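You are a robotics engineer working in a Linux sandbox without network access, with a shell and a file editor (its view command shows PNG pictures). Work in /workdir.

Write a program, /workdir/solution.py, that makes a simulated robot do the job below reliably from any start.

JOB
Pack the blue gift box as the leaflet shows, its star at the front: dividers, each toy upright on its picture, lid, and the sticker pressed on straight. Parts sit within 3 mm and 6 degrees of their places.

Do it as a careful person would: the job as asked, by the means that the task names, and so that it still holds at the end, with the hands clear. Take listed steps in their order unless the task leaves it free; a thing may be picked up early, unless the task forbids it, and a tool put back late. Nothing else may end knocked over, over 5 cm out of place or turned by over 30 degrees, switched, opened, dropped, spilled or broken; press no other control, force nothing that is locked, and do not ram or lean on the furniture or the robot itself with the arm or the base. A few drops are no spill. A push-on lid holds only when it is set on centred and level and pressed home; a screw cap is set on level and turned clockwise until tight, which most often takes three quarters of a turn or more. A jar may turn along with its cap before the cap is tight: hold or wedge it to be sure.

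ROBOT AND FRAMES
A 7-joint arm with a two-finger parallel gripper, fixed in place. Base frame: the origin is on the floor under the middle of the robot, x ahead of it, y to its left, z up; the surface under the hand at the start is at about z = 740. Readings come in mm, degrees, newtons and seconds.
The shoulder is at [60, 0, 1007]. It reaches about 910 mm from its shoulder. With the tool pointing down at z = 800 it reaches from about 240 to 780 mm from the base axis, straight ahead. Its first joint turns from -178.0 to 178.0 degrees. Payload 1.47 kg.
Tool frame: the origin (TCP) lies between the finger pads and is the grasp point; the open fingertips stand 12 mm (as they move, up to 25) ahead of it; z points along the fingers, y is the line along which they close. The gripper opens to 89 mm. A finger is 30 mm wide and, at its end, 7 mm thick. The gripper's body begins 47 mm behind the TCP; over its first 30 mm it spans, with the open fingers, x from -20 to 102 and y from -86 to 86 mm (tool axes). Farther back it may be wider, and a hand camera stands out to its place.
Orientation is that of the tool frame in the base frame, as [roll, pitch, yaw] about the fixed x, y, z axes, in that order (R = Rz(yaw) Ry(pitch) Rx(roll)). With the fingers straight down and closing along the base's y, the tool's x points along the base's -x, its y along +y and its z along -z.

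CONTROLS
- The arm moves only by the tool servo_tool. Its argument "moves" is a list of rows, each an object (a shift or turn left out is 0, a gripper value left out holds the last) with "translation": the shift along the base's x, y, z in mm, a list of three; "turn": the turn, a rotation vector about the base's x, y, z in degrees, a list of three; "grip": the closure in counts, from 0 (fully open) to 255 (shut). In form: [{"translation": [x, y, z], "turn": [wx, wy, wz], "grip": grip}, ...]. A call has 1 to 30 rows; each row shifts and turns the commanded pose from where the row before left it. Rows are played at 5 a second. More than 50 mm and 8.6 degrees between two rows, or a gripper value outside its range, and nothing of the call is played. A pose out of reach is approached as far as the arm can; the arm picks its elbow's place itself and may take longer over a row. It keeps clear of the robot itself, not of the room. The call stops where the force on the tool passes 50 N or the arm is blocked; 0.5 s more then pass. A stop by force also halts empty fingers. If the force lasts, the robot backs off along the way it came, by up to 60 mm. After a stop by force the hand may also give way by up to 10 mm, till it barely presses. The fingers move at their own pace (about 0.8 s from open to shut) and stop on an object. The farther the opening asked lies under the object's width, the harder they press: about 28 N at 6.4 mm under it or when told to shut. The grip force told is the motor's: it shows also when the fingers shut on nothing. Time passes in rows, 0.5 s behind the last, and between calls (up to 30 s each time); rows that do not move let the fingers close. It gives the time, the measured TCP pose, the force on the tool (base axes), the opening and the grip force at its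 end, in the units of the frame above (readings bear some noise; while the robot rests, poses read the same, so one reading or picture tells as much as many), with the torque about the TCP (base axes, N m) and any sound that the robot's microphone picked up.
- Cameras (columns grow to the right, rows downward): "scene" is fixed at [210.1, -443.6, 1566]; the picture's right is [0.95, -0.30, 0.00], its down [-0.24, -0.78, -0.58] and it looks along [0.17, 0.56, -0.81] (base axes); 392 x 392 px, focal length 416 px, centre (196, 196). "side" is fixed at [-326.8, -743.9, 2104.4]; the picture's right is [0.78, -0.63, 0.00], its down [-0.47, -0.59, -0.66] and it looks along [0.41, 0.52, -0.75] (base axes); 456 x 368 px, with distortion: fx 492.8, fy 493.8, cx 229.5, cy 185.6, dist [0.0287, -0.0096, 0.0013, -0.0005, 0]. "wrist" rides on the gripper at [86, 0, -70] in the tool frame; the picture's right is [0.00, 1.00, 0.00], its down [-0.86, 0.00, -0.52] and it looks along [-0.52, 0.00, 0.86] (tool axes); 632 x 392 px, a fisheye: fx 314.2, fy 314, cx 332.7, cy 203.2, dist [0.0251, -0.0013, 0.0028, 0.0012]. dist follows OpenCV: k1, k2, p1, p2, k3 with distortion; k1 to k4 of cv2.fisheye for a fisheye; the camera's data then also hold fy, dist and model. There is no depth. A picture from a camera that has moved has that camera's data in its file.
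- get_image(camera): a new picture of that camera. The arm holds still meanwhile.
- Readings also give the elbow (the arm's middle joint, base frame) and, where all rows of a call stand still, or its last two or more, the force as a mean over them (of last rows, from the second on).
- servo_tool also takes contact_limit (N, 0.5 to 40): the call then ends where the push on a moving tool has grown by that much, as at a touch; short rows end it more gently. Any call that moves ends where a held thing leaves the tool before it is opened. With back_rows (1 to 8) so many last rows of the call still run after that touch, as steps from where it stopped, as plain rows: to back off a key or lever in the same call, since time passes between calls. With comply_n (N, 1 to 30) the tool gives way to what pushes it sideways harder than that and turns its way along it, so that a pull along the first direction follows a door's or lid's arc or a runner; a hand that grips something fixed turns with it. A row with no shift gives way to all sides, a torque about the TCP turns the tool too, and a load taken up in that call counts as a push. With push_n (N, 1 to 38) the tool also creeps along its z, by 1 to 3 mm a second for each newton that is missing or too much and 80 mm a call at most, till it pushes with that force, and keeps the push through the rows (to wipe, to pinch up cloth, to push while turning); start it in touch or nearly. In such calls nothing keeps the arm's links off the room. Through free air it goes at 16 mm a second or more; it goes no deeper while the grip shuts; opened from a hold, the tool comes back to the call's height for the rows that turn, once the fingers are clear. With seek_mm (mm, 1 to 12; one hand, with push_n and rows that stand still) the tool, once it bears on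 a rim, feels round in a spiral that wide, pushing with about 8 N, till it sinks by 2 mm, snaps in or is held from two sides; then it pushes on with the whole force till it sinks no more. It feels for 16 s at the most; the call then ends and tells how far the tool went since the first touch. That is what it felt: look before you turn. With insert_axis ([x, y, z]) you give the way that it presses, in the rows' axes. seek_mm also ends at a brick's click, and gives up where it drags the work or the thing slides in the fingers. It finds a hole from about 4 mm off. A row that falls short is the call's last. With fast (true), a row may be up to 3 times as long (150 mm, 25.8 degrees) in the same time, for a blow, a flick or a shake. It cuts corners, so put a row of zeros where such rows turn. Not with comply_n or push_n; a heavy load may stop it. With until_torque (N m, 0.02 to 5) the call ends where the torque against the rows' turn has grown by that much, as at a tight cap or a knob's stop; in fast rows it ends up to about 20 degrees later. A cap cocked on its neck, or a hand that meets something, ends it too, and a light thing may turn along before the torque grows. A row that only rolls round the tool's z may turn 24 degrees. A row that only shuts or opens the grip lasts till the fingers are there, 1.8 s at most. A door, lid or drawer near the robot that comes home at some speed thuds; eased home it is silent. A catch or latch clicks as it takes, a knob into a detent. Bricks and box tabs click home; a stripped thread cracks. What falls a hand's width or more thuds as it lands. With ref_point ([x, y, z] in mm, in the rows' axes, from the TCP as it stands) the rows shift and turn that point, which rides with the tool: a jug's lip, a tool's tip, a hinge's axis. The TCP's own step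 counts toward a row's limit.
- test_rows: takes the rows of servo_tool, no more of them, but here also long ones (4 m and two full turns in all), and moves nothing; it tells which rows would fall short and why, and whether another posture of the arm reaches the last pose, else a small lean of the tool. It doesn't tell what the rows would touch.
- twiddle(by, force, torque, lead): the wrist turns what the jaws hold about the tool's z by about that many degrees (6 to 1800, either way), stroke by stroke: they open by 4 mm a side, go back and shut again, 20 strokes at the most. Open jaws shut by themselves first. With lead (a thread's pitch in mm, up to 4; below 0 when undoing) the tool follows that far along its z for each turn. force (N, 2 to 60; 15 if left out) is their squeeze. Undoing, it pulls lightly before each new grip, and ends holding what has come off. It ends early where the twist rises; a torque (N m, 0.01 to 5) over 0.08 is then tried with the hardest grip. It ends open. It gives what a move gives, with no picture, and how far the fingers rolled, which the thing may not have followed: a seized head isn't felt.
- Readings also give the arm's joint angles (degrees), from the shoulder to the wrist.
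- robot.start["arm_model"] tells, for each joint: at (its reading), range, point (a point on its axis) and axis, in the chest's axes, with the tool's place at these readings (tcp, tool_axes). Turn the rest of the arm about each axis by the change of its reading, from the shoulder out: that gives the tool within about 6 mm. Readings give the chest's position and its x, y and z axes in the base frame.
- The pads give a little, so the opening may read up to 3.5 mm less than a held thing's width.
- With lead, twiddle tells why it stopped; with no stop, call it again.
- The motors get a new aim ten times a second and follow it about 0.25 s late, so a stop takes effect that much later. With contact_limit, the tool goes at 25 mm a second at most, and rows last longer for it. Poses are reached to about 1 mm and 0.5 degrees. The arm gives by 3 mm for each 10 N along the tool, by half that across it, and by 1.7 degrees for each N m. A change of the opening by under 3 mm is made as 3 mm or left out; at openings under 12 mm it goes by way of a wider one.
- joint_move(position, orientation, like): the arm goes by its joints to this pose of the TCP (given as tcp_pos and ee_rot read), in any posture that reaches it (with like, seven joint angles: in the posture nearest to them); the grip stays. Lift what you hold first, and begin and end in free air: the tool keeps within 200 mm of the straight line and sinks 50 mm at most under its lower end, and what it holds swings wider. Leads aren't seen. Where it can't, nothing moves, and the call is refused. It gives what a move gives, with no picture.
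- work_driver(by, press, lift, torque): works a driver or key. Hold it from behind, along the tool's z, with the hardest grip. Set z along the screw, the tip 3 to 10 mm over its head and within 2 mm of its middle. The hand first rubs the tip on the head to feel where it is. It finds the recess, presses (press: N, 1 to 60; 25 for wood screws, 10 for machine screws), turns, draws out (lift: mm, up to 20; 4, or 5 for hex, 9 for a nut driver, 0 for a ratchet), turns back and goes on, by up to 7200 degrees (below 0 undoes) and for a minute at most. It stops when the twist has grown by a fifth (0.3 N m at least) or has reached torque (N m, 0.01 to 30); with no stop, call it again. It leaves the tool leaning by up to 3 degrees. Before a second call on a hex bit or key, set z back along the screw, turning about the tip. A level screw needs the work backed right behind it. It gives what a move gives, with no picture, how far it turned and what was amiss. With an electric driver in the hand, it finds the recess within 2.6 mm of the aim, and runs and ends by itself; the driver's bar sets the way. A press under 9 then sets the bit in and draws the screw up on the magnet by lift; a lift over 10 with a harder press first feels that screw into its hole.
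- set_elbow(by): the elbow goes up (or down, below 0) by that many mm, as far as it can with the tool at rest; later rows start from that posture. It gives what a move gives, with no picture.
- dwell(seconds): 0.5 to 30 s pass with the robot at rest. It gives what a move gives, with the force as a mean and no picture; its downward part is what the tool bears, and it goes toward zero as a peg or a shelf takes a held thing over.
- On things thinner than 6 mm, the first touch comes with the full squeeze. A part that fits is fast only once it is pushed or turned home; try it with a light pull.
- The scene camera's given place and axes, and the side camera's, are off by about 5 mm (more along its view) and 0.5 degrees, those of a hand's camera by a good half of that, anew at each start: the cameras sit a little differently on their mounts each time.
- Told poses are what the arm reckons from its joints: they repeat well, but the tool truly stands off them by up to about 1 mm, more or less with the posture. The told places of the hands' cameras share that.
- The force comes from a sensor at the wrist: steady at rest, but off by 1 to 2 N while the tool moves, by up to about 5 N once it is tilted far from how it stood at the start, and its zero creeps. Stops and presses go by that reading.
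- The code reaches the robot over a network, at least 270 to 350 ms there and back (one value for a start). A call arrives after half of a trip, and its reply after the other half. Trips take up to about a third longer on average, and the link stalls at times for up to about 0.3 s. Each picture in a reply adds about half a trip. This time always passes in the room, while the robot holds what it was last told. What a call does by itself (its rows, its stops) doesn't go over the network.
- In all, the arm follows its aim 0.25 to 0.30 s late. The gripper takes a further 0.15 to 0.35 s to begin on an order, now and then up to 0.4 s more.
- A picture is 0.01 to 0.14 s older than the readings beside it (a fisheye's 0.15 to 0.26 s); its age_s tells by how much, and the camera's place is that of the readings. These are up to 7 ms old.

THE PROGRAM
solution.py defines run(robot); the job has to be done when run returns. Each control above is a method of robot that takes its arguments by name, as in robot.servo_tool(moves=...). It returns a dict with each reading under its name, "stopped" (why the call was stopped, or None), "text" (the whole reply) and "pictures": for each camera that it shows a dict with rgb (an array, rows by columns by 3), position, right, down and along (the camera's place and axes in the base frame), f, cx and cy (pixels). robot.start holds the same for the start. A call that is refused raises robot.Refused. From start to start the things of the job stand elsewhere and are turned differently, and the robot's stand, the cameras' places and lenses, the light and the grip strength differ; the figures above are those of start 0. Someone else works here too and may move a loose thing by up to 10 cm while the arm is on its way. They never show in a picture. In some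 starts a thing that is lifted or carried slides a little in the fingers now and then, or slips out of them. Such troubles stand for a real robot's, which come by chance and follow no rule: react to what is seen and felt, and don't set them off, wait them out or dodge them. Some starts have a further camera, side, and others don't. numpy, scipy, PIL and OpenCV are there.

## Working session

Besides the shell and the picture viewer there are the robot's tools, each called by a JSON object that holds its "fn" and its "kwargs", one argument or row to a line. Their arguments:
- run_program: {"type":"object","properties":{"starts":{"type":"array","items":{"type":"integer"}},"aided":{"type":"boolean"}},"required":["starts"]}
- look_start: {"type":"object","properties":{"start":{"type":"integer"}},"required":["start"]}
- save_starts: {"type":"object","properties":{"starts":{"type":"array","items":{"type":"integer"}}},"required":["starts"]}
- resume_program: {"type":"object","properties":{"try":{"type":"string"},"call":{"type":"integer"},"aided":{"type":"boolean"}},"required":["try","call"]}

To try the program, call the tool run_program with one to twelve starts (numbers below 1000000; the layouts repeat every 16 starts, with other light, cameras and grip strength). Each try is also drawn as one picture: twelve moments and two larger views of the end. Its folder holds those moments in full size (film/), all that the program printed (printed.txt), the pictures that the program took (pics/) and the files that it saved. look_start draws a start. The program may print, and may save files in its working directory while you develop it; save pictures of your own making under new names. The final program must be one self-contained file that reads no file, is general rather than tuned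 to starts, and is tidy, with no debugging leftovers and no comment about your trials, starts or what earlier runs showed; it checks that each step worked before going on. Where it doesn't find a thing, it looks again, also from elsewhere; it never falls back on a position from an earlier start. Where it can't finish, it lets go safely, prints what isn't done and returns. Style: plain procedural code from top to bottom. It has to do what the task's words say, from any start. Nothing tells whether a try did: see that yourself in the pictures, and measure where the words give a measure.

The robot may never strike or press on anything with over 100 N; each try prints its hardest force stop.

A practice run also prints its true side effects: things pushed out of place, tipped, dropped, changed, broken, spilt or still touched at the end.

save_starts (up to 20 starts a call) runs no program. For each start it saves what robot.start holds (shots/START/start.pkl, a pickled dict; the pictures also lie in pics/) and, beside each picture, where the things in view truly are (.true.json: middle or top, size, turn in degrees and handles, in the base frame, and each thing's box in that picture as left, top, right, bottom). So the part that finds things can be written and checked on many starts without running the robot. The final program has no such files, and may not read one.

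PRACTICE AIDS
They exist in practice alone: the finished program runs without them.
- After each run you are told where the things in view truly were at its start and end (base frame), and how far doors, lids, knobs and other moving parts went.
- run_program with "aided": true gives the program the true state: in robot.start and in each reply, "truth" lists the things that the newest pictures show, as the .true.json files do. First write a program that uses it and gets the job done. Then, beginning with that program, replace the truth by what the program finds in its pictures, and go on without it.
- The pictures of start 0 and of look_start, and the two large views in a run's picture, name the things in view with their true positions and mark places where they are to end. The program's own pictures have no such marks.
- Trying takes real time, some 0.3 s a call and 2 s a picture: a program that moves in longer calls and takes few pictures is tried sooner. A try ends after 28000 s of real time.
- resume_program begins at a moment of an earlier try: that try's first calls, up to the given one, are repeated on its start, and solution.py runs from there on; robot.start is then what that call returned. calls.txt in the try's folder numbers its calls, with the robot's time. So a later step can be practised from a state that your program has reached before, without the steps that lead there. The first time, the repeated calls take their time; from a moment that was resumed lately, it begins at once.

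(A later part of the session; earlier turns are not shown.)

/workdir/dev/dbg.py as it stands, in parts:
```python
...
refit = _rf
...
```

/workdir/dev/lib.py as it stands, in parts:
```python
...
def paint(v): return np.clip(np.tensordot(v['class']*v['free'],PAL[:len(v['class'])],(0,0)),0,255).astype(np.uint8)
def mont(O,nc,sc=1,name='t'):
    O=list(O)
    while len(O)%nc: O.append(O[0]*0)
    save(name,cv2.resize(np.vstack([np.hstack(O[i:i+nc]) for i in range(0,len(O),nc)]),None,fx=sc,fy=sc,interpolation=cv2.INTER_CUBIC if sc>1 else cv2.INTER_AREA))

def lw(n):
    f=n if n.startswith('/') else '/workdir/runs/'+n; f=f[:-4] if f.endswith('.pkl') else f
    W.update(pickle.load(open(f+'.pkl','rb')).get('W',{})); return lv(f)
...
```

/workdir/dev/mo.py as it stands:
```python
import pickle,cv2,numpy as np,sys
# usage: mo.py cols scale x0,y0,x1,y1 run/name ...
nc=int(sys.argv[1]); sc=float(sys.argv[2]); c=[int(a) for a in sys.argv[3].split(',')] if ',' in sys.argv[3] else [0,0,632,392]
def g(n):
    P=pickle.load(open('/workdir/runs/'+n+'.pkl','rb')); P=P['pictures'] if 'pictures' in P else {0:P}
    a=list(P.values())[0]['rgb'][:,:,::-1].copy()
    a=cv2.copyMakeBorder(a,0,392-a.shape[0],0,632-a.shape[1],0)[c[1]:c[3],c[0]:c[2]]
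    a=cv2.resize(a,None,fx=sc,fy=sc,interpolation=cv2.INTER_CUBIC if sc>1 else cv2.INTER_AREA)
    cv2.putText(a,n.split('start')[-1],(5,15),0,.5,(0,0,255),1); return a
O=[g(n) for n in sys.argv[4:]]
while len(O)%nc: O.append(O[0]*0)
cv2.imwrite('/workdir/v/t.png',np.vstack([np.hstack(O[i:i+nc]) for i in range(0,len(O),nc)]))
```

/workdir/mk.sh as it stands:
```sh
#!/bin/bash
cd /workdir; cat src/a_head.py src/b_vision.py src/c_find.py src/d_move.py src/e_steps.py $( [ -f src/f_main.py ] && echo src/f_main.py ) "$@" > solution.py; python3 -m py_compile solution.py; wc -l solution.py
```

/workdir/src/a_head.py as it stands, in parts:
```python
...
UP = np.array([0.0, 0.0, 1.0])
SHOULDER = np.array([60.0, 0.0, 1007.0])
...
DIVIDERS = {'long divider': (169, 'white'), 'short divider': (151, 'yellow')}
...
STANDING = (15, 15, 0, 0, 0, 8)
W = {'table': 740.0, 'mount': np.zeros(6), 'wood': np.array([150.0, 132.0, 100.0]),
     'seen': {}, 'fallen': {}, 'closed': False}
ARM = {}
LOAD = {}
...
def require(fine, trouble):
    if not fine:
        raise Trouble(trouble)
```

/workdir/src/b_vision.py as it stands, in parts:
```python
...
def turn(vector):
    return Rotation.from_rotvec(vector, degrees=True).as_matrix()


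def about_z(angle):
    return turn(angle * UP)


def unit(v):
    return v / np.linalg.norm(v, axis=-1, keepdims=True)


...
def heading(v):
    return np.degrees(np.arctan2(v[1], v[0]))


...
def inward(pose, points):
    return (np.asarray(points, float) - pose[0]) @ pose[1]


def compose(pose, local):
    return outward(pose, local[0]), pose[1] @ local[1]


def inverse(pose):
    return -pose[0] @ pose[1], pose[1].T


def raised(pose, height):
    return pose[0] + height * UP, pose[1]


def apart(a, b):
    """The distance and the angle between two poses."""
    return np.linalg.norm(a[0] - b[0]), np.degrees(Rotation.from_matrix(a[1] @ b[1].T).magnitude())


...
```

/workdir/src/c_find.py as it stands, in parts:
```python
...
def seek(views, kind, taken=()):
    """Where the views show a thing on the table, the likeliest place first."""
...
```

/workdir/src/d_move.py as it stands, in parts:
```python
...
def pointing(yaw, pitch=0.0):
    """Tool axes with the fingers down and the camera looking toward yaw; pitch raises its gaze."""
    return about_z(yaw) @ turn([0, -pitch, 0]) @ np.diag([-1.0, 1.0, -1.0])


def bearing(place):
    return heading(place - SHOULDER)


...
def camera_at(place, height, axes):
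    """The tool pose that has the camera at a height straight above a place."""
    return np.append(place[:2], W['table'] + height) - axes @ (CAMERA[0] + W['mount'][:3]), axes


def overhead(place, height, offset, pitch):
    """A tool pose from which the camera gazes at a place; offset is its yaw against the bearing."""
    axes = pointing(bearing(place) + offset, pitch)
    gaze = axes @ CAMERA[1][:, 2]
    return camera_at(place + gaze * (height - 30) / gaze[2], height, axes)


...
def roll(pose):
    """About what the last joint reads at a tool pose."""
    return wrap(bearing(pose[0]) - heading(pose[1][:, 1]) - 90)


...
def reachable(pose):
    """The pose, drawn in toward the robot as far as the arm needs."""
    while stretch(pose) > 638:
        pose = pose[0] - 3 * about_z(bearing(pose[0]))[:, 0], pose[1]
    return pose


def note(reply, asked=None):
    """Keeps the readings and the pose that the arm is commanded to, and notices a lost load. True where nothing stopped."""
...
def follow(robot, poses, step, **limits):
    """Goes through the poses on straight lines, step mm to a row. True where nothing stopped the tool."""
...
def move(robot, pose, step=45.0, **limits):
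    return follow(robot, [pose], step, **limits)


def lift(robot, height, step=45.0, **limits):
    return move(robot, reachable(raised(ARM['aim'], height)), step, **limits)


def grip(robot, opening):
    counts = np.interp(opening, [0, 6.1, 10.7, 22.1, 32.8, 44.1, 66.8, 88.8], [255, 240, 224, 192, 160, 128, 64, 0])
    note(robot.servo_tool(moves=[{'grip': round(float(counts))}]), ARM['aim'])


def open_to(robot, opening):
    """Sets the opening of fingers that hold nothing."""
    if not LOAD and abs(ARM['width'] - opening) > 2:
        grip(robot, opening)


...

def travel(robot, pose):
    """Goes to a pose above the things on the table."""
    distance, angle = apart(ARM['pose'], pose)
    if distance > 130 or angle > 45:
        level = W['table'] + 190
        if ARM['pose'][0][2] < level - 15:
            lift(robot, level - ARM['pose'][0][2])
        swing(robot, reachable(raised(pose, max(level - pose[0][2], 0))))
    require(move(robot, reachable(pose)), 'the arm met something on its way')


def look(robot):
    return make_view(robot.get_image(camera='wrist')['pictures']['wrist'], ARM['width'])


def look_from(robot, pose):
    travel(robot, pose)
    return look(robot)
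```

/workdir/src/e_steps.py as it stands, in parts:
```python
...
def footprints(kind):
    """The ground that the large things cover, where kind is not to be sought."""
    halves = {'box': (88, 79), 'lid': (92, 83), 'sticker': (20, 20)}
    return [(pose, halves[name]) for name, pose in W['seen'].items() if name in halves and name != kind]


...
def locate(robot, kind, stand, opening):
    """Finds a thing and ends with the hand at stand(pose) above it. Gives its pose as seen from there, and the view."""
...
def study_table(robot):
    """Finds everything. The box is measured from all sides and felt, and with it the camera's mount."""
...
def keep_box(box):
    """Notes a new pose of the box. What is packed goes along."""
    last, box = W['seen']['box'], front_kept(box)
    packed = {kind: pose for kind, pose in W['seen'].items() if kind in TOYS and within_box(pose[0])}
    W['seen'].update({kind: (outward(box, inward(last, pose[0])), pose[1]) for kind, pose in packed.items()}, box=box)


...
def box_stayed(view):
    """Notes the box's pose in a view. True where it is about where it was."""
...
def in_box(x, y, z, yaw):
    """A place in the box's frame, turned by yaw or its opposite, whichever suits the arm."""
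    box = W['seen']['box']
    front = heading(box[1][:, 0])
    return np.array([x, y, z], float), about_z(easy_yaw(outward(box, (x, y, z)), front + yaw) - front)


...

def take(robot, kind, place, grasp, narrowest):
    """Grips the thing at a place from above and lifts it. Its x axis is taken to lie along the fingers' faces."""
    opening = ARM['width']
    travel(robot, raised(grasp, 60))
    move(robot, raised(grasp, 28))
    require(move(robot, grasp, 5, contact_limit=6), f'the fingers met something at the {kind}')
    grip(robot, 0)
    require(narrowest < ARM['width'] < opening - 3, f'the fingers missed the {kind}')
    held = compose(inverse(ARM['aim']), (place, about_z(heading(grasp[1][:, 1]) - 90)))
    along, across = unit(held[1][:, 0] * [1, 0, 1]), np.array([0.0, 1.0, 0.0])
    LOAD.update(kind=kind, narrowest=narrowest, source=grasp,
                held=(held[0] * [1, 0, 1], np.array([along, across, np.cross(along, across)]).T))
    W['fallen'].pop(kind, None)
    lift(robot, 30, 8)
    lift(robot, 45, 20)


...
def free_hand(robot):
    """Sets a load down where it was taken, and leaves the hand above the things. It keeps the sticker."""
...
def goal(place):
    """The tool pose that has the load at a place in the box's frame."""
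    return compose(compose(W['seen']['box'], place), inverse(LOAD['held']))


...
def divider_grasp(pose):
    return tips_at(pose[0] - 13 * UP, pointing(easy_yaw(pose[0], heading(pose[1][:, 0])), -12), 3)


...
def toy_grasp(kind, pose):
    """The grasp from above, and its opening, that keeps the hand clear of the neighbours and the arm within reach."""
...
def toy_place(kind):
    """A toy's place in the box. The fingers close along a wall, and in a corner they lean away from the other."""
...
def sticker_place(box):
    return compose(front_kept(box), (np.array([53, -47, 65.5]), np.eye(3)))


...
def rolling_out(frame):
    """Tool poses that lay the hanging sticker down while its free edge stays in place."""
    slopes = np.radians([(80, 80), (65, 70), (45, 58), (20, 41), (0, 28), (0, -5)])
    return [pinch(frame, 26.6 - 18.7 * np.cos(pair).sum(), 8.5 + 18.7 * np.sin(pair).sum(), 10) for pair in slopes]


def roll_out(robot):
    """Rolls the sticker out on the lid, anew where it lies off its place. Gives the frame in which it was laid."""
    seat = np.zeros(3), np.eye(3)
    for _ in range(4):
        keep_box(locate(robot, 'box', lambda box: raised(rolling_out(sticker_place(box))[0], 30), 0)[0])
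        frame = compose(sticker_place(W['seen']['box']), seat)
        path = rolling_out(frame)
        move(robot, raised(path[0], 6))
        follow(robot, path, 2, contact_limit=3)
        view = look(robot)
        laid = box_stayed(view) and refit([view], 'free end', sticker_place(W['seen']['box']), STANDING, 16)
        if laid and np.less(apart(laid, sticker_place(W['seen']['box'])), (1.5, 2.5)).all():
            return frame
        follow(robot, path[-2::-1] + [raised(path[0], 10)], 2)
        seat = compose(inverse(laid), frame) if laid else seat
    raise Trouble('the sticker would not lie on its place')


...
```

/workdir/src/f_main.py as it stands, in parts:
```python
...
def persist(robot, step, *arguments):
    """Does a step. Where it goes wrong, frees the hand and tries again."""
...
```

View /workdir/v/t.png

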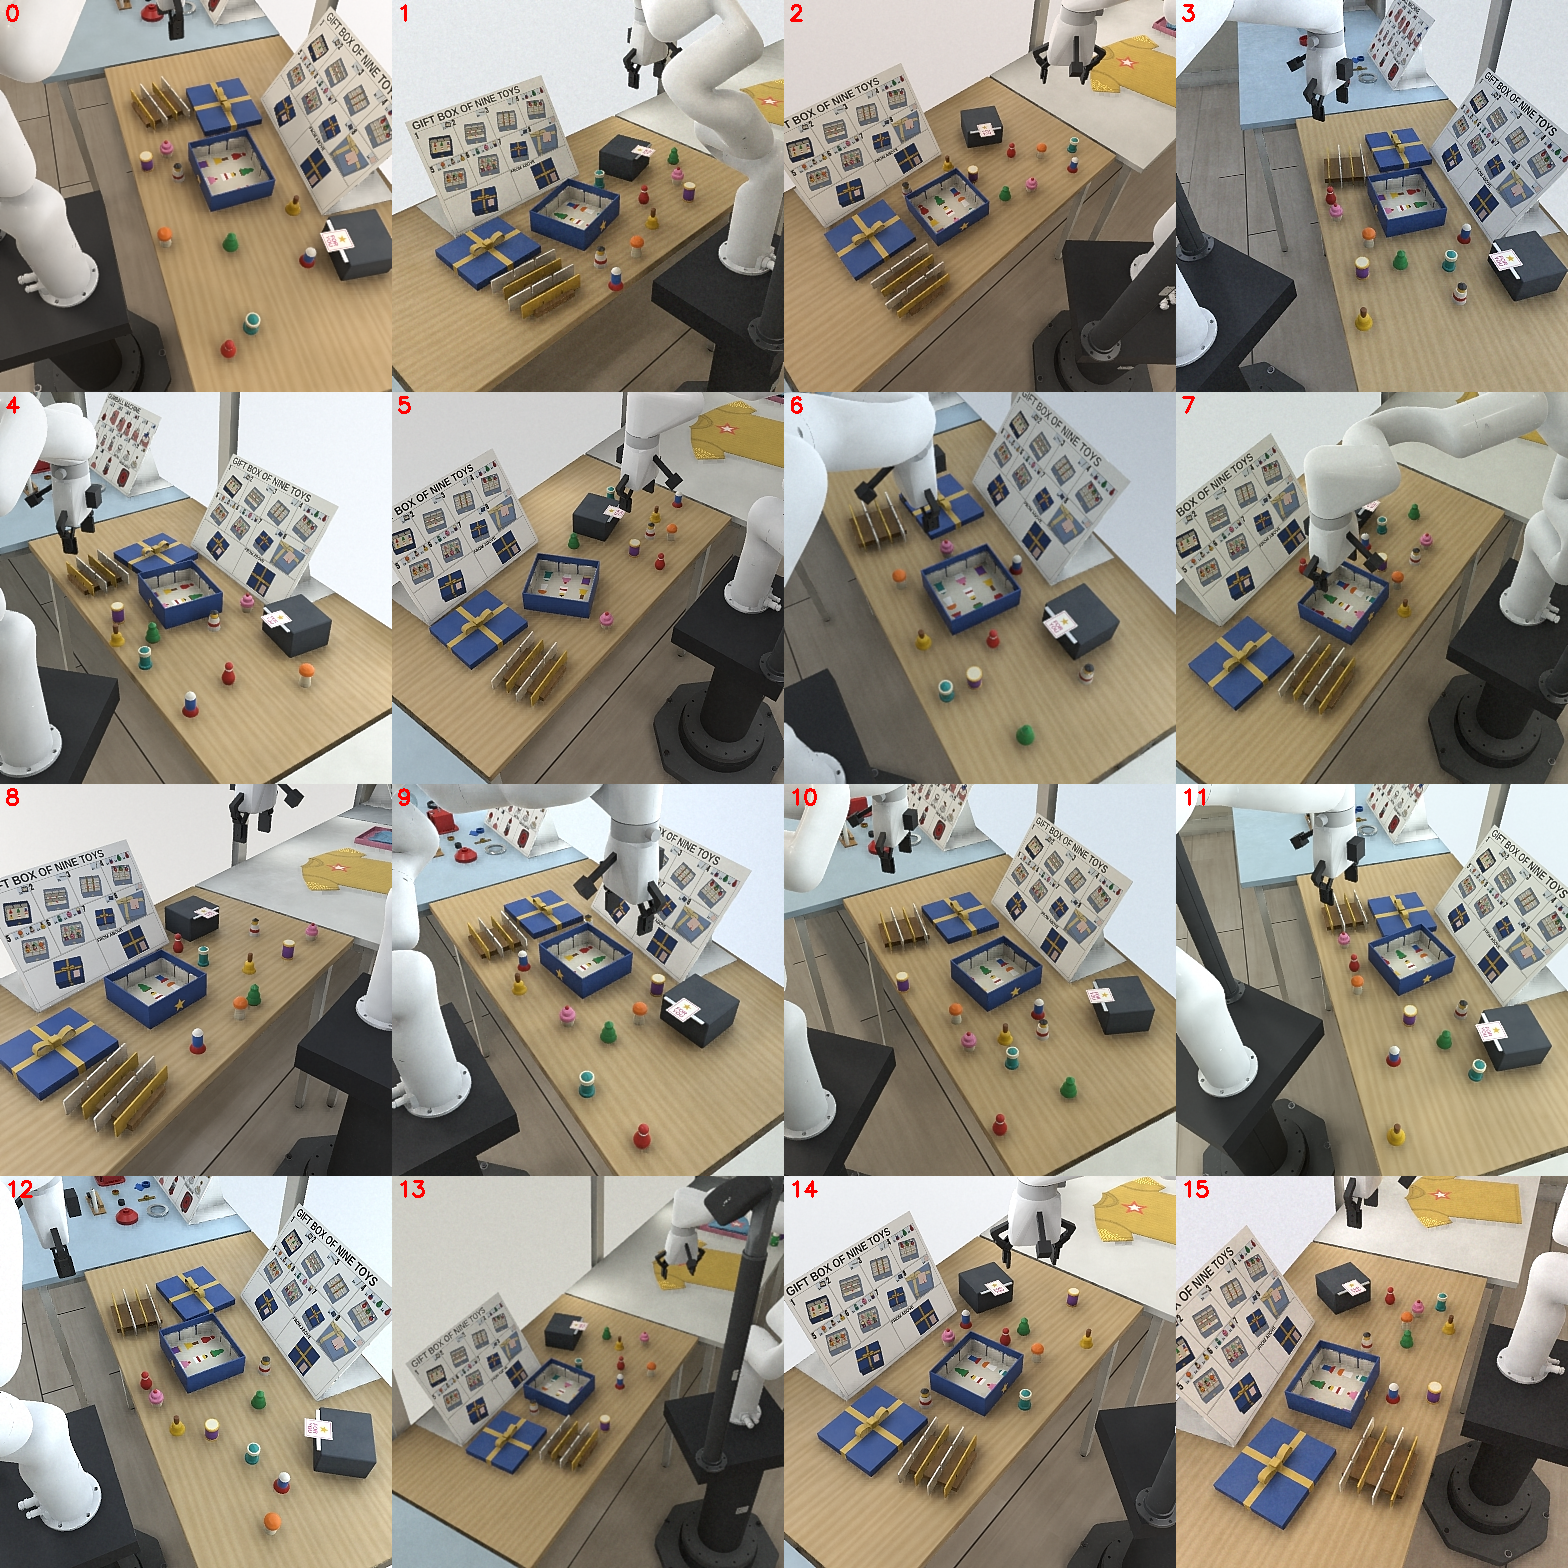

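```bash
cd /workdir; python3 - <<'E'
import re
def sub(f, a, b):
    s=open(f).read(); assert s.count(a)==1, (f, a, s.count(a)); open(f,'w').write(s.replace(a,b))
sub('src/d_move.py', '''def travel(robot, pose):
    """Goes to a pose above the things on the table."""
    distance, angle = apart(ARM['pose'], pose)
    if distance > 130 or angle > 45:
''', '''def carry(robot, pose):
    """Takes the load straight across, at a calm pace, and turns it the way that the last joint allows."""
    start, level = ARM['aim'], max(ARM['aim'][0][2], pose[0][2])
    spin = bearing(pose[0]) - bearing(start[0]) - roll(pose) + roll(start)
    legs = [(start[0] + share * (pose[0] - start[0]), about_z(spin * (share - 1)) @ pose[1]) for share in (1 / 3, 2 / 3, 1)]
    path = [reachable(raised(stop, level - stop[0][2])) for stop in [start] + legs]
    require(follow(robot, path, 25), 'the arm met something on its way')


def travel(robot, pose):
    """Goes to a pose above the things on the table."""
    distance, angle = apart(ARM['pose'], pose)
    if LOAD and (distance > 40 or angle > 20):
        carry(robot, pose)
    elif distance > 130 or angle > 45:
''')
sub('src/e_steps.py', '''        keep_box(locate(robot, 'box', lambda box: raised(rolling_out(sticker_place(box))[0], 30), 0)[0])
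        frame = compose(sticker_place(W['seen']['box']), seat)
        path = rolling_out(frame)
        move(robot, raised(path[0], 6))
        follow(robot, path, 2, contact_limit=3)
        view = look(robot)
        laid = box_stayed(view) and refit([view], 'free end', sticker_place(W['seen']['box']), STANDING, 16)
        if laid and np.less(apart(laid, sticker_place(W['seen']['box'])), (1.5, 2.5)).all():
            return frame
        follow(robot, path[-2::-1] + [raised(path[0], 10)], 2)
        seat = compose(inverse(laid), frame) if laid else seat
''', '''        keep_box(locate(robot, 'box', lambda box: raised(rolling_out(sticker_place(box))[0], 35), 0)[0])
        frame = compose(sticker_place(W['seen']['box']), seat)
        path = rolling_out(frame)
        if not box_stayed(look_from(robot, raised(path[0], 6))):
            continue
        follow(robot, path, 2, contact_limit=3)
        view = look(robot)
        if box_stayed(view):
            laid = refit([view], 'free end', sticker_place(W['seen']['box']), (5, 5, 0, 0, 0, 1), 10)
            if not laid or apart(laid, sticker_place(W['seen']['box']))[0] < 2.8:
                return frame
            seat = compose(inverse(laid), frame)
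        follow(robot, path[-2::-1] + [raised(path[0], 10)], 1)
''')
sub('src/e_steps.py', '''def take(robot, kind, place, grasp, narrowest):
    """Grips the thing at a place from above and lifts it. Its x axis is taken to lie along the fingers' faces."""
    opening = ARM['width']
    travel(robot, raised(grasp, 60))
    move(robot, raised(grasp, 28))
    require(move(robot, grasp, 5, contact_limit=6), f'the fingers met something at the {kind}')
    grip(robot, 0)
    require(narrowest < ARM['width'] < opening - 3, f'the fingers missed the {kind}')
    held = compose(inverse(ARM['aim']), (place, about_z(heading(grasp[1][:, 1]) - 90)))
    along, across = unit(held[1][:, 0] * [1, 0, 1]), np.array([0.0, 1.0, 0.0])
    LOAD.update(kind=kind, narrowest=narrowest, source=grasp,
                held=(held[0] * [1, 0, 1], np.array([along, across, np.cross(along, across)]).T))
    W['fallen'].pop(kind, None)
    lift(robot, 30, 8)
    lift(robot, 45, 20)
''', '''def seize(robot, kind, place, grasp, narrowest):
    """Grips the thing at a place from above. Its x axis is taken to lie along the fingers' faces."""
    opening = ARM['width']
    travel(robot, raised(grasp, 60))
    move(robot, raised(grasp, 28))
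    require(move(robot, grasp, 5, contact_limit=6), f'the fingers met something at the {kind}')
    grip(robot, 0)
    require(narrowest < ARM['width'] < opening - 3, f'the fingers missed the {kind}')
    held = compose(inverse(ARM['aim']), (place, about_z(heading(grasp[1][:, 1]) - 90)))
    along, across = unit(held[1][:, 0] * [1, 0, 1]), np.array([0.0, 1.0, 0.0])
    LOAD.update(kind=kind, narrowest=narrowest, source=grasp,
                held=(held[0] * [1, 0, 1], np.array([along, across, np.cross(along, across)]).T))
    W['fallen'].pop(kind, None)


def take(robot, kind, place, grasp, narrowest):
    seize(robot, kind, place, grasp, narrowest)
    lift(robot, 30, 8)
    lift(robot, 52, 20)
''')
E
cat > dev/x2.py <<'E'


def _views(robot, kind, tag):
    open_to(robot, 89)
    lift(robot, 60)
    near = _N['drop']
    n0 = _N['pic']
    for offset in (100, -100):
        look_from(robot, overhead(near, 330, offset, -25))
    T = [t for t in _N['truth'] if kind in t['name'] and not any(np.linalg.norm(np.array(t['centre']) - c) < 2 for c in _N['rest'])]
    if not T: print('LOST', kind); return
    t = min(T, key=lambda t: np.linalg.norm(t['centre'] - near)); c = np.array(t['centre'])
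    if c[2] < 700 or np.hypot(*(c - SHOULDER)[:2]) > 650: print('FAR', kind, c); return
    c = c + np.append(RNG.normal(0, 6, 2), 0)
    for stand in ((250, 90, -31), (240, 90, -5), (240, -60, -8), (240, -150, -8)):
        look_from(robot, overhead(c, *stand))
    print('DROP', kind, tag, 'pics', n0, 'from', near.round(), 'to', t['centre'], 'inbox', inward(W['seen']['box'], t['centre']).round(), 'tilt', t['tilt'], 'yaw', t['yaw'], t['foot_top_z'])


def _drop(robot, kind, end, wobble):
    start = ARM['aim']; share = RNG.uniform(0.0, 1.0) if kind in DIVIDERS else 1 - RNG.uniform(0.0, 1.0) ** 1.6
    spin = bearing(end[0]) - bearing(start[0]) - roll(end) + roll(start)
    mid = start[0] + share * (end[0] - start[0]), turn(np.append(RNG.normal(0, wobble, 2), 0)) @ about_z(spin * share) @ start[1]
    d = unit(end[0] - start[0]) * 20
    travel(robot, (mid[0] - 3 * d, mid[1]))
    _N['rest'] = [np.array(t['centre']) for t in _N['truth'] if kind in t['name'] and np.linalg.norm(t['centre'] - _N['src']) > 25]
    LOAD.clear()
    note(robot.servo_tool(moves=[{'translation': d.tolist(), 'grip': 60}] * 5))
    _N['drop'] = mid[0] * [1, 1, 0] + [0, 0, 760]
    _views(robot, kind, round(share, 2))


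def run(robot):
    global RNG
    note(robot.start)
    RNG = np.random.default_rng(int(robot.start['pictures']['wrist']['rgb'].sum()))
    study_table(robot)
    plan = (('long divider', 0, 24.75, 0), ('long divider', 0, -24.75, 0), ('short divider', 27.75, 0, 90), ('short divider', -27.75, 0, 90))
    if MODE == 'toys':
        for p in plan: persist(robot, fit_divider, *p)
        for kind in W['cells']:
            try:
                pose = W['seen'][kind]
                pose = refit([look_from(robot, camera_at(pose[0], 210, pointing(heading(toy_grasp(kind, pose)[0][1][:, 1]) - 90, -15)))], kind, pose, STANDING)
                if pose is None: print('skip', kind); continue
                W['seen'][kind] = pose; _N['src'] = pose[0]
                grasp, opening = toy_grasp(kind, pose)
                open_to(robot, opening)
                take(robot, kind, pose[0], grasp, 6)
                _drop(robot, kind, raised(goal(toy_place(kind)), 85), 10)
            except Trouble: free_hand(robot)
    else:
        for kind, x, y, yaw in plan:
            try:
                T = [t for t in robot.start['truth'] + _N['truth'] if kind in t['name']]
                found = seek(W['survey'], kind, footprints(kind))
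                for guess, _ in found[:2]:
                    open_to(robot, 20)
                    pose = refit([look_from(robot, raised(divider_grasp(guess), 90))], kind, guess, STANDING, 16)
                    if pose: break
                if not pose: print('skip', kind); continue
                _N['src'] = pose[0] - 18 * UP
                take(robot, kind, pose[0], divider_grasp(pose), 1.5)
                _drop(robot, kind, raised(goal(in_box(x, y, 40, yaw)), 92), 2)
            except Trouble: free_hand(robot)
E
echo "MODE='div'" > dev/m.py; ./mk.sh dev/m.py dev/x2.py dev/dbg.py
```

```text
1388 solution.py
```

{"fn": "run_program", "kwargs": {
  "starts": [206,207,208,209,210,211],
  "aided": true
}}

```text
start 206: the program ran to its end; ended at 350 s after 181 calls; force stops 0; side effects: none; picture: runs/032_start206/film.png
truly, at the start (base frame, mm): toy gift box middle [298.0, 489.0, 771.0], turned -41.0 degrees; long divider middle [55.0, 587.0, 763.0], turned -32.0 degrees; short divider middle [37.0, 558.0, 763.0], turned -32.0 degrees; long divider middle [92.0, 645.0, 763.0], turned -32.0 degrees; short divider middle [74.0, 616.0, 763.0], turned -32.0 degrees; wooden skittle middle [422.0, 397.0, 766.0], turned -39.0 degrees; wooden tree middle [459.0, 341.0, 766.0], turned 148.0 degrees; wooden rocket middle [509.0, 492.0, 766.0], turned 171.0 degrees; wooden bell middle [391.0, 183.0, 766.0], turned -98.0 degrees; wooden lighthouse middle [237.0, 621.0, 766.0], turned 168.0 degrees; wooden toadstool middle [351.0, 327.0, 766.0], turned 36.0 degrees; wooden drum middle [561.0, 178.0, 763.0], turned -159.0 degrees; wooden cupcake middle [440.0, 547.0, 766.0], turned 68.0 degrees; wooden tower middle [201.0, 388.0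, 766.0], turned 18.0 degrees; ribboned lid middle [171.0, 744.0, 762.0], turned -45.0 degrees; gift sticker middle [567.0, 399.0, 816.0], turned -68.0 degrees
truly, at the end (base frame, mm): toy gift box middle [298.0, 489.0, 771.0], turned -41.0 degrees; long divider middle [160.0, 554.0, 784.0], turned -56.0 degrees; short divider middle [94.0, 523.0, 754.0], turned -63.0 degrees; long divider middle [173.0, 566.0, 787.0], turned -67.0 degrees; short divider middle [225.0, 547.0, 798.0], turned -97.0 degrees; wooden skittle middle [422.0, 397.0, 766.0], turned -39.0 degrees; wooden tree middle [459.0, 341.0, 766.0], turned 148.0 degrees; wooden rocket middle [509.0, 492.0, 766.0], turned 171.0 degrees; wooden bell middle [391.0, 183.0, 766.0], turned -98.0 degrees; wooden lighthouse middle [236.0, 622.0, 766.0], turned 168.0 degrees; wooden toadstool middle [351.0, 327.0, 766.0], turned 36.0 degrees; wooden drum middle [561.0, 178.0, 763.0], turned -159.0 degrees; wooden cupcake middle [440.0, 547.0, 766.0], turned 68.0 degrees; wooden tower middle [201.0, 388.0, 766.0], turned 18.0 degrees; ribboned lid middle [171.0, 744.0, 762.0], turned -45.0 degrees; gift sticker middle [567.0, 399.0, 816.0], turned -68.0 degrees
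DROP long divider 0.62 pics 13 from [219. 534. 760.] to [161.0, 551.0, 795.0] inbox [-143.  -42.   55.] tilt 64 yaw -51.0 [760.0, 830.0]
DROP long divider 0.75 pics 21 from [237. 511. 760.] to [176.0, 564.0, 789.0] inbox [-141.  -22.   49.] tilt 60 yaw -66.0 [742.0, 837.0]
DROP short divider 0.33 pics 28 from [132. 526. 760.] to [95.0, 525.0, 754.0] inbox [-176. -105.   14.] tilt 85 yaw -65.0 [740.0, 768.0]
DROP short divider 0.86 pics 36 from [246. 518. 760.] to [225.0, 547.0, 798.0] inbox [-92.  -3.  58.] tilt 59 yaw -97.0 [739.0, 858.0]
cpu 44 pics 42

start 207: the program ran to its end; ended at 355 s after 179 calls; force stops 0; side effects: none; picture: runs/032_start207/film.png
truly, at the start (base frame, mm): toy gift box middle [470.0, 237.0, 771.0], turned -91.0 degrees; long divider middle [286.0, 392.0, 763.0], turned -93.0 degrees; short divider middle [252.0, 394.0, 763.0], turned -93.0 degrees; long divider middle [353.0, 389.0, 763.0], turned -93.0 degrees; short divider middle [320.0, 391.0, 763.0], turned -93.0 degrees; wooden skittle middle [451.0, -122.0, 766.0], turned 89.0 degrees; wooden tree middle [355.0, 30.0, 766.0], turned 177.0 degrees; wooden rocket middle [334.0, 213.0, 766.0], turned 86.0 degrees; wooden bell middle [263.0, -64.0, 766.0], turned -13.0 degrees; wooden lighthouse middle [449.0, 76.0, 766.0], turned -87.0 degrees; wooden toadstool middle [376.0, -33.0, 766.0], turned -22.0 degrees; wooden drum middle [245.0, 182.0, 763.0], turned 122.0 degrees; wooden cupcake middle [361.0, -96.0, 766.0], turned -162.0 degrees; wooden tower middle [306.0, -147.0, 766.0], turned -11.0 degrees; ribboned lid middle [496.0, 473.0, 762.0], turned -99.0 degrees; gift sticker middle [537.0, -58.0, 816.0], turned -126.0 degrees
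truly, at the end (base frame, mm): toy gift box middle [470.0, 237.0, 771.0], turned -92.0 degrees; long divider middle [378.0, 312.0, 757.0], turned -96.0 degrees; short divider middle [341.0, 326.0, 758.0], turned -138.0 degrees; long divider middle [381.0, 344.0, 753.0], turned -96.0 degrees; short divider middle [401.0, 333.0, 785.0], turned -148.0 degrees; wooden skittle middle [451.0, -122.0, 766.0], turned 89.0 degrees; wooden tree middle [355.0, 30.0, 766.0], turned 177.0 degrees; wooden rocket middle [334.0, 213.0, 766.0], turned 86.0 degrees; wooden bell middle [263.0, -64.0, 766.0], turned -13.0 degrees; wooden lighthouse middle [449.0, 76.0, 766.0], turned -87.0 degrees; wooden toadstool middle [376.0, -33.0, 766.0], turned -22.0 degrees; wooden drum middle [245.0, 182.0, 763.0], turned 122.0 degrees; wooden cupcake middle [361.0, -96.0, 766.0], turned -162.0 degrees; wooden tower middle [306.0, -147.0, 766.0], turned -11.0 degrees; ribboned lid middle [496.0, 473.0, 762.0], turned -99.0 degrees; gift sticker middle [537.0, -58.0, 816.0], turned -126.0 degrees
DROP long divider 0.45 pics 13 from [417. 316. 760.] to [380.0, 344.0, 754.0] inbox [-104.  -93.   14.] tilt 46 yaw -95.0 [740.0, 767.0]
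DROP long divider 0.73 pics 21 from [403. 275. 760.] to [378.0, 311.0, 758.0] inbox [-71. -94.  18.] tilt 47 yaw -95.0 [744.0, 772.0]
DROP short divider 0.59 pics 28 from [377. 284. 760.] to [350.0, 309.0, 775.0] inbox [ -68. -122.   35.] tilt 14 yaw -143.0 [740.0, 811.0]
DROP short divider 0.68 pics 36 from [419. 304. 760.] to [401.0, 333.0, 785.0] inbox [-93. -72.  45.] tilt 23 yaw -148.0 [739.0, 831.0]
cpu 44 pics 42

start 208: the program ran to its end; ended at 346 s after 179 calls; force stops 0; side effects: none; picture: runs/032_start208/film.png
truly, at the start (base frame, mm): toy gift box middle [479.0, 163.0, 771.0], turned -89.0 degrees; long divider middle [356.0, 451.0, 763.0], turned -77.0 degrees; short divider middle [323.0, 444.0, 763.0], turned -77.0 degrees; long divider middle [423.0, 466.0, 763.0], turned -77.0 degrees; short divider middle [390.0, 459.0, 763.0], turned -77.0 degrees; wooden skittle middle [333.0, -241.0, 766.0], turned -172.0 degrees; wooden tree middle [415.0, -26.0, 766.0], turned -120.0 degrees; wooden rocket middle [562.0, -111.0, 766.0], turned -168.0 degrees; wooden bell middle [590.0, 23.0, 766.0], turned 13.0 degrees; wooden lighthouse middle [356.0, 197.0, 766.0], turned 69.0 degrees; wooden toadstool middle [279.0, 25.0, 766.0], turned -101.0 degrees; wooden drum middle [290.0, 252.0, 763.0], turned -27.0 degrees; wooden cupcake middle [349.0, 280.0, 766.0], turned -160.0 degrees; wooden tower middle [391.0, -210.0, 766.0], turned -69.0 degrees; ribboned lid middle [547.0, 405.0, 762.0], turned -90.0 degrees; gift sticker middle [610.0, -116.0, 816.0], turned -96.0 degrees
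truly, at the end (base frame, mm): toy gift box middle [479.0, 163.0, 771.0], turned -89.0 degrees; long divider middle [424.0, 250.0, 820.0], turned -87.0 degrees; short divider middle [361.0, 384.0, 754.0], turned -95.0 degrees; long divider middle [423.0, 466.0, 763.0], turned -77.0 degrees; short divider middle [393.0, 387.0, 766.0], turned -107.0 degrees; wooden skittle middle [333.0, -241.0, 766.0], turned -172.0 degrees; wooden tree middle [415.0, -26.0, 766.0], turned -120.0 degrees; wooden rocket middle [562.0, -111.0, 766.0], turned -168.0 degrees; wooden bell middle [590.0, 23.0, 766.0], turned 13.0 degrees; wooden lighthouse middle [356.0, 197.0, 766.0], turned 69.0 degrees; wooden toadstool middle [279.0, 25.0, 766.0], turned -101.0 degrees; wooden drum middle [290.0, 252.0, 763.0], turned -27.0 degrees; wooden cupcake middle [349.0, 280.0, 766.0], turned -160.0 degrees; wooden tower middle [391.0, -210.0, 766.0], turned -69.0 degrees; ribboned lid middle [547.0, 405.0, 762.0], turned -90.0 degrees; gift sticker middle [610.0, -116.0, 816.0], turned -96.0 degrees
DROP long divider 0.0 pics 13 from [357. 444. 760.] to [356.0, 453.0, 763.0] inbox [-292. -117.   24.] tilt 0 yaw -78.0 [745.0, 781.0]
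DROP long divider 0.85 pics 20 from [439. 201. 760.] to [424.0, 250.0, 820.0] inbox [-88. -53.  81.] tilt 0 yaw -87.0 [802.0, 838.0]
DROP short divider 0.29 pics 27 from [367. 350. 760.] to [362.0, 384.0, 754.0] inbox [-223. -112.   15.] tilt 93 yaw -95.0 [740.0, 768.0]
DROP short divider 0.48 pics 35 from [429. 328. 760.] to [393.0, 387.0, 766.0] inbox [-225.  -81.   27.] tilt 107 yaw -107.0 [746.0, 786.0]
cpu 44 pics 41

start 209: the program ran to its end; ended at 302 s after 157 calls; force stops 0; side effects: none; picture: runs/032_start209/film.png
truly, at the start (base frame, mm): toy gift box middle [442.0, 187.0, 771.0], turned -75.0 degrees; long divider middle [303.0, 417.0, 763.0], turned -95.0 degrees; short divider middle [269.0, 420.0, 763.0], turned -95.0 degrees; long divider middle [370.0, 411.0, 763.0], turned -95.0 degrees; short divider middle [337.0, 414.0, 763.0], turned -95.0 degrees; wooden skittle middle [379.0, -6.0, 766.0], turned 26.0 degrees; wooden tree middle [453.0, -229.0, 766.0], turned 25.0 degrees; wooden rocket middle [211.0, 285.0, 766.0], turned -143.0 degrees; wooden bell middle [296.0, 58.0, 766.0], turned -89.0 degrees; wooden lighthouse middle [284.0, 258.0, 766.0], turned 53.0 degrees; wooden toadstool middle [248.0, 174.0, 766.0], turned 85.0 degrees; wooden drum middle [302.0, -101.0, 763.0], turned -166.0 degrees; wooden cupcake middle [375.0, -146.0, 766.0], turned 30.0 degrees; wooden tower middle [519.0, 23.0, 766.0], turned -21.0 degrees; ribboned lid middle [496.0, 420.0, 762.0], turned -89.0 degrees; gift sticker middle [478.0, -115.0, 816.0], turned -75.0 degrees
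truly, at the end (base frame, mm): toy gift box middle [442.0, 187.0, 771.0], turned -75.0 degrees; long divider middle [338.0, 324.0, 757.0], turned -100.0 degrees; short divider middle [318.0, 352.0, 758.0], turned -109.0 degrees; long divider middle [370.0, 411.0, 763.0], turned -95.0 degrees; short divider middle [429.0, 230.0, 766.0], turned -160.0 degrees; wooden skittle middle [379.0, -6.0, 766.0], turned 26.0 degrees; wooden tree middle [453.0, -229.0, 766.0], turned 25.0 degrees; wooden rocket middle [211.0, 285.0, 766.0], turned -143.0 degrees; wooden bell middle [296.0, 58.0, 766.0], turned -89.0 degrees; wooden lighthouse middle [284.0, 258.0, 766.0], turned 53.0 degrees; wooden toadstool middle [248.0, 174.0, 766.0], turned 85.0 degrees; wooden drum middle [302.0, -101.0, 763.0], turned -166.0 degrees; wooden cupcake middle [375.0, -146.0, 766.0], turned 30.0 degrees; wooden tower middle [519.0, 23.0, 766.0], turned -21.0 degrees; ribboned lid middle [496.0, 420.0, 762.0], turned -89.0 degrees; gift sticker middle [478.0, -115.0, 816.0], turned -75.0 degrees
DROP long divider 0.52 pics 13 from [388. 295. 760.] to [373.0, 331.0, 792.0] inbox [-157.  -30.   53.] tilt 58 yaw -74.0 [754.0, 829.0]
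T 84 the fingers met something at the long divider
DROP short divider 0.79 pics 22 from [421. 210. 760.] to [429.0, 230.0, 766.0] inbox [-45.  -1.  27.] tilt 98 yaw -160.0 [744.0, 789.0]
DROP short divider 0.4 pics 30 from [332. 333. 760.] to [318.0, 352.0, 758.0] inbox [-191.  -78.   19.] tilt 81 yaw -109.0 [740.0, 775.0]
cpu 43 pics 36

start 210: the program ran to its end; ended at 232 s after 115 calls; force stops 0; side effects: none; picture: runs/032_start210/film.png
truly, at the start (base frame, mm): toy gift box middle [251.0, 545.0, 771.0], turned -51.0 degrees; long divider middle [14.0, 604.0, 763.0], turned -48.0 degrees; short divider middle [-11.0, 582.0, 763.0], turned -48.0 degrees; long divider middle [65.0, 650.0, 763.0], turned -48.0 degrees; short divider middle [39.0, 627.0, 763.0], turned -48.0 degrees; wooden skittle middle [481.0, 356.0, 766.0], turned 91.0 degrees; wooden tree middle [306.0, 380.0, 766.0], turned -129.0 degrees; wooden rocket middle [424.0, 163.0, 766.0], turned -35.0 degrees; wooden bell middle [421.0, 558.0, 766.0], turned -173.0 degrees; wooden lighthouse middle [311.0, 671.0, 766.0], turned -41.0 degrees; wooden toadstool middle [479.0, 261.0, 766.0], turned 160.0 degrees; wooden drum middle [376.0, 477.0, 763.0], turned -106.0 degrees; wooden cupcake middle [340.0, 301.0, 766.0], turned 135.0 degrees; wooden tower middle [510.0, 153.0, 766.0], turned 159.0 degrees; ribboned lid middle [153.0, 749.0, 762.0], turned -48.0 degrees; gift sticker middle [517.0, 441.0, 816.0], turned -75.0 degrees
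truly, at the end (base frame, mm): toy gift box middle [251.0, 545.0, 771.0], turned -51.0 degrees; long divider middle [11.0, 601.0, 763.0], turned -48.0 degrees; short divider middle [-15.0, 578.0, 763.0], turned -48.0 degrees; long divider middle [50.0, 670.0, 756.0], turned -48.0 degrees; short divider middle [64.0, 629.0, 759.0], turned -69.0 degrees; wooden skittle middle [481.0, 356.0, 766.0], turned 91.0 degrees; wooden tree middle [306.0, 380.0, 766.0], turned -129.0 degrees; wooden rocket middle [424.0, 163.0, 766.0], turned -35.0 degrees; wooden bell middle [421.0, 558.0, 766.0], turned -173.0 degrees; wooden lighthouse middle [311.0, 671.0, 766.0], turned -41.0 degrees; wooden toadstool middle [479.0, 261.0, 766.0], turned 160.0 degrees; wooden drum middle [376.0, 477.0, 763.0], turned -106.0 degrees; wooden cupcake middle [340.0, 301.0, 766.0], turned 135.0 degrees; wooden tower middle [510.0, 153.0, 766.0], turned 159.0 degrees; ribboned lid middle [153.0, 749.0, 762.0], turned -48.0 degrees; gift sticker middle [517.0, 441.0, 816.0], turned -75.0 degrees
FAR long divider [ 39. 659. 773.]
T 68 the fingers met something at the long divider
T 77 the fingers met something at the short divider
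DROP short divider 0.23 pics 18 from [ 83. 607. 760.] to [64.0, 629.0, 759.0] inbox [-182.  -92.   19.] tilt 90 yaw -69.0 [758.0, 761.0]
cpu 41 pics 24

start 211: the program ran to its end; ended at 342 s after 179 calls; force stops 0; side effects: none; picture: runs/032_start211/film.png
truly, at the start (base frame, mm): toy gift box middle [274.0, 552.0, 771.0], turned -44.0 degrees; long divider middle [35.0, 600.0, 763.0], turned -54.0 degrees; short divider middle [8.0, 580.0, 763.0], turned -54.0 degrees; long divider middle [90.0, 640.0, 763.0], turned -54.0 degrees; short divider middle [63.0, 620.0, 763.0], turned -54.0 degrees; wooden skittle middle [88.0, 474.0, 766.0], turned -151.0 degrees; wooden tree middle [351.0, 375.0, 766.0], turned -34.0 degrees; wooden rocket middle [452.0, 528.0, 766.0], turned -142.0 degrees; wooden bell middle [353.0, 205.0, 766.0], turned -49.0 degrees; wooden lighthouse middle [502.0, 358.0, 766.0], turned -20.0 degrees; wooden toadstool middle [255.0, 393.0, 766.0], turned 73.0 degrees; wooden drum middle [288.0, 307.0, 763.0], turned 162.0 degrees; wooden cupcake middle [136.0, 429.0, 766.0], turned -145.0 degrees; wooden tower middle [451.0, 428.0, 766.0], turned -115.0 degrees; ribboned lid middle [136.0, 779.0, 762.0], turned -45.0 degrees; gift sticker middle [562.0, 447.0, 816.0], turned -44.0 degrees
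truly, at the end (base frame, mm): toy gift box middle [274.0, 552.0, 771.0], turned -44.0 degrees; long divider middle [33.0, 601.0, 763.0], turned -54.0 degrees; short divider middle [91.0, 587.0, 759.0], turned -78.0 degrees; long divider middle [211.0, 566.0, 787.0], turned -34.0 degrees; short divider middle [98.0, 616.0, 756.0], turned -76.0 degrees; wooden skittle middle [88.0, 474.0, 766.0], turned -151.0 degrees; wooden tree middle [351.0, 375.0, 766.0], turned -34.0 degrees; wooden rocket middle [452.0, 528.0, 766.0], turned -142.0 degrees; wooden bell middle [353.0, 205.0, 766.0], turned -49.0 degrees; wooden lighthouse middle [502.0, 358.0, 766.0], turned -20.0 degrees; wooden toadstool middle [255.0, 393.0, 766.0], turned 73.0 degrees; wooden drum middle [288.0, 307.0, 763.0], turned 162.0 degrees; wooden cupcake middle [136.0, 429.0, 766.0], turned -145.0 degrees; wooden tower middle [451.0, 428.0, 766.0], turned -115.0 degrees; ribboned lid middle [136.0, 779.0, 762.0], turned -45.0 degrees; gift sticker middle [562.0, 447.0, 816.0], turned -44.0 degrees
DROP long divider 0.84 pics 13 from [262. 577. 760.] to [217.0, 587.0, 809.0] inbox [-65. -13.  70.] tilt 38 yaw -45.0 [743.0, 876.0]
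DROP long divider 0.18 pics 21 from [ 78. 583. 760.] to [33.0, 601.0, 763.0] inbox [-208. -130.   24.] tilt 0 yaw -54.0 [745.0, 781.0]
DROP short divider 0.28 pics 28 from [127. 591. 760.] to [79.0, 611.0, 773.0] inbox [-182.  -91.   34.] tilt 1 yaw -76.0 [755.0, 791.0]
DROP short divider 0.41 pics 36 from [107. 571. 760.] to [91.0, 587.0, 759.0] inbox [-157. -100.   20.] tilt 90 yaw -78.0 [758.0, 761.0]
cpu 44 pics 42
```

```bash
cd /workdir/dev; python3 mo.py 4 0.9 116,0,536,340 032_start206/p0{15,23,30,38} 032_start207/p0{15,23,30,38} 032_start208/p0{22,29,37} 032_start209/p0{15,24,32} 032_start210/p020 032_start211/p0{15,23,30,38}
```

```text
(no output)
```

View /workdir/v/t.png

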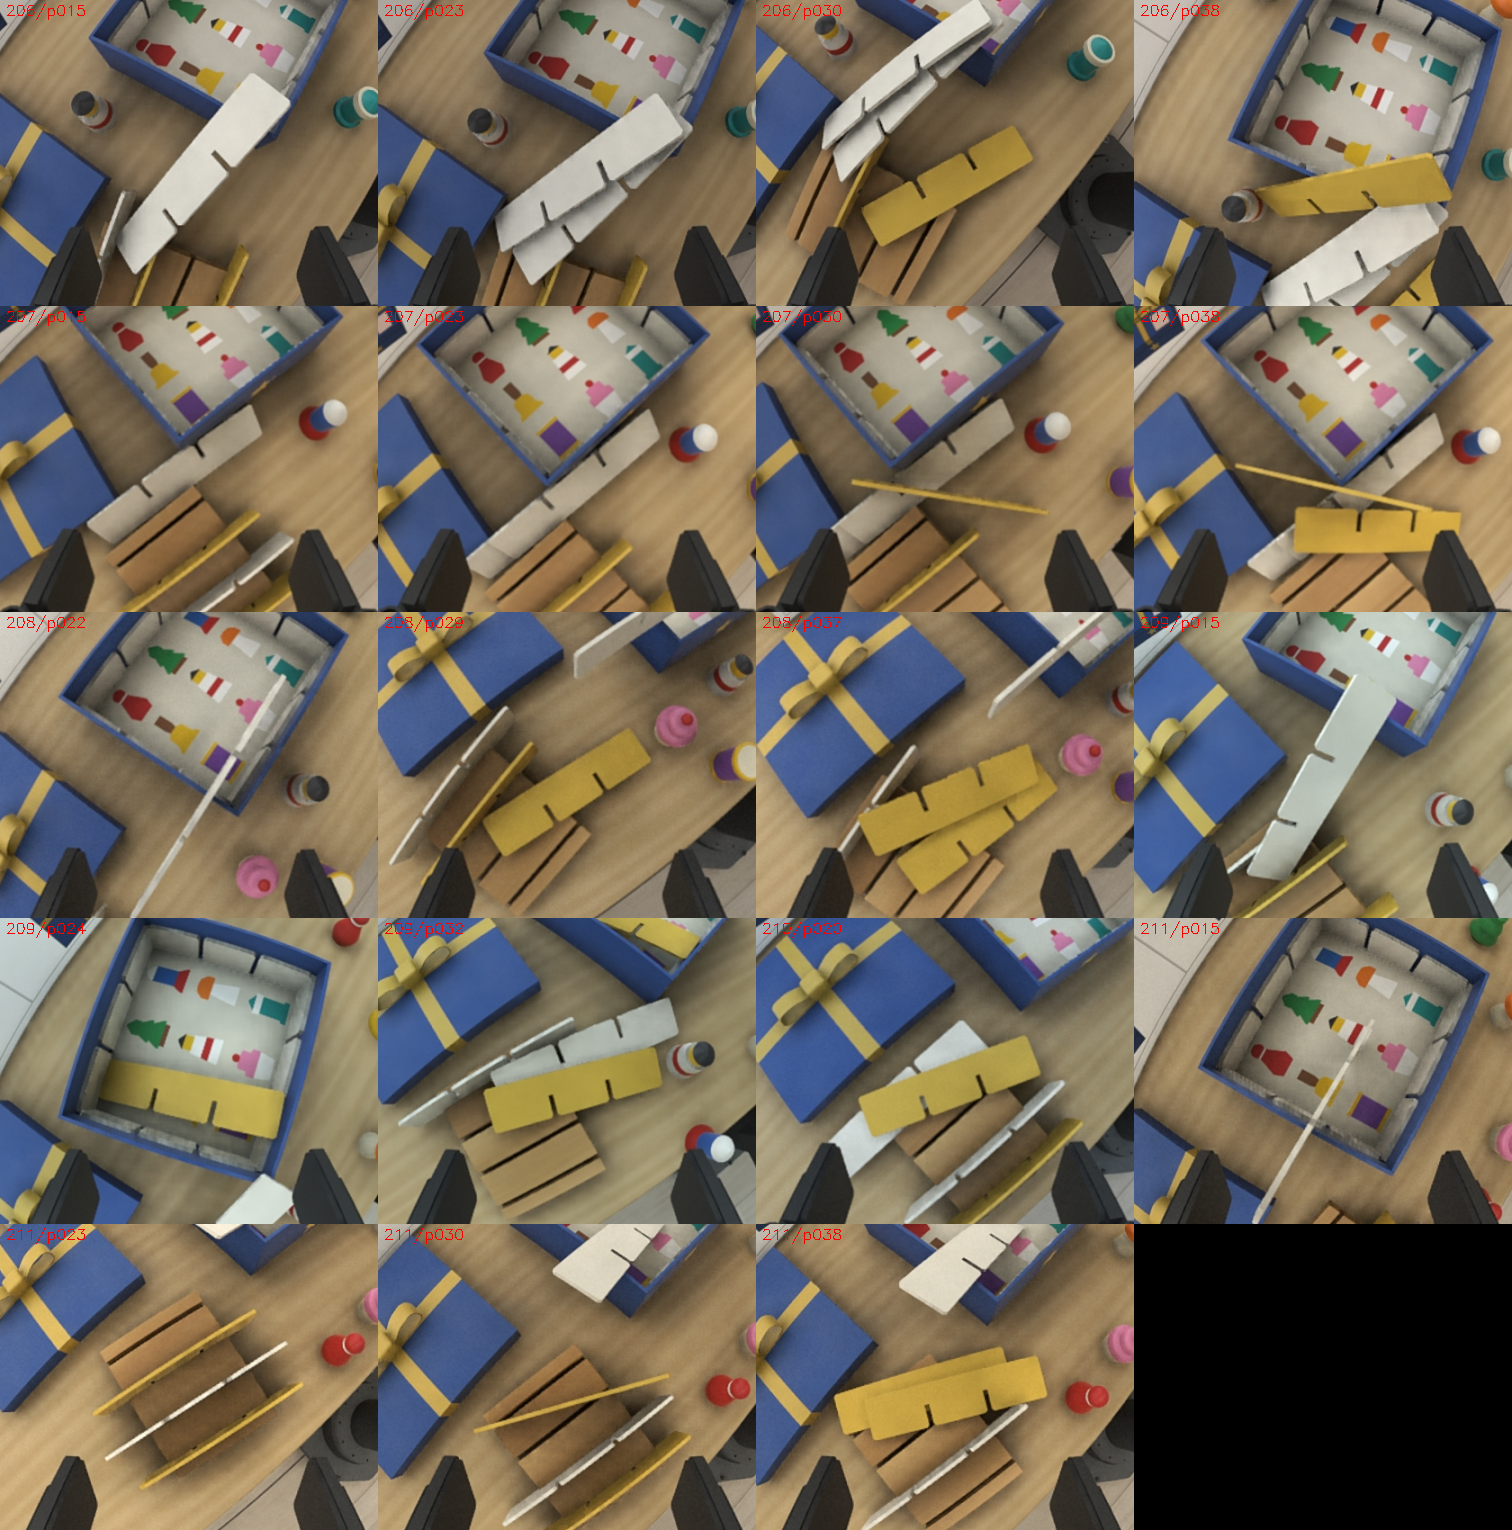

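```bash
cd /workdir; echo "MODE='toys'" > dev/m.py; ./mk.sh dev/m.py dev/x2.py dev/dbg.py; cd dev; cat > t13.py <<'E'
from lib import *
N='032_start206/p015 032_start206/p030 032_start207/p015 032_start207/p038 032_start208/p022 032_start209/p024 032_start209/p032 032_start210/p020 032_start211/p015 032_start211/p030'.split()
O=[]
for n in N:
    v=lw(n); O+= [v['raw'][:340,116:536], paint(v)[:340,116:536]]
mont(O,4,0.85)
E
python3 t13.py
```

```text
1388 solution.py
```

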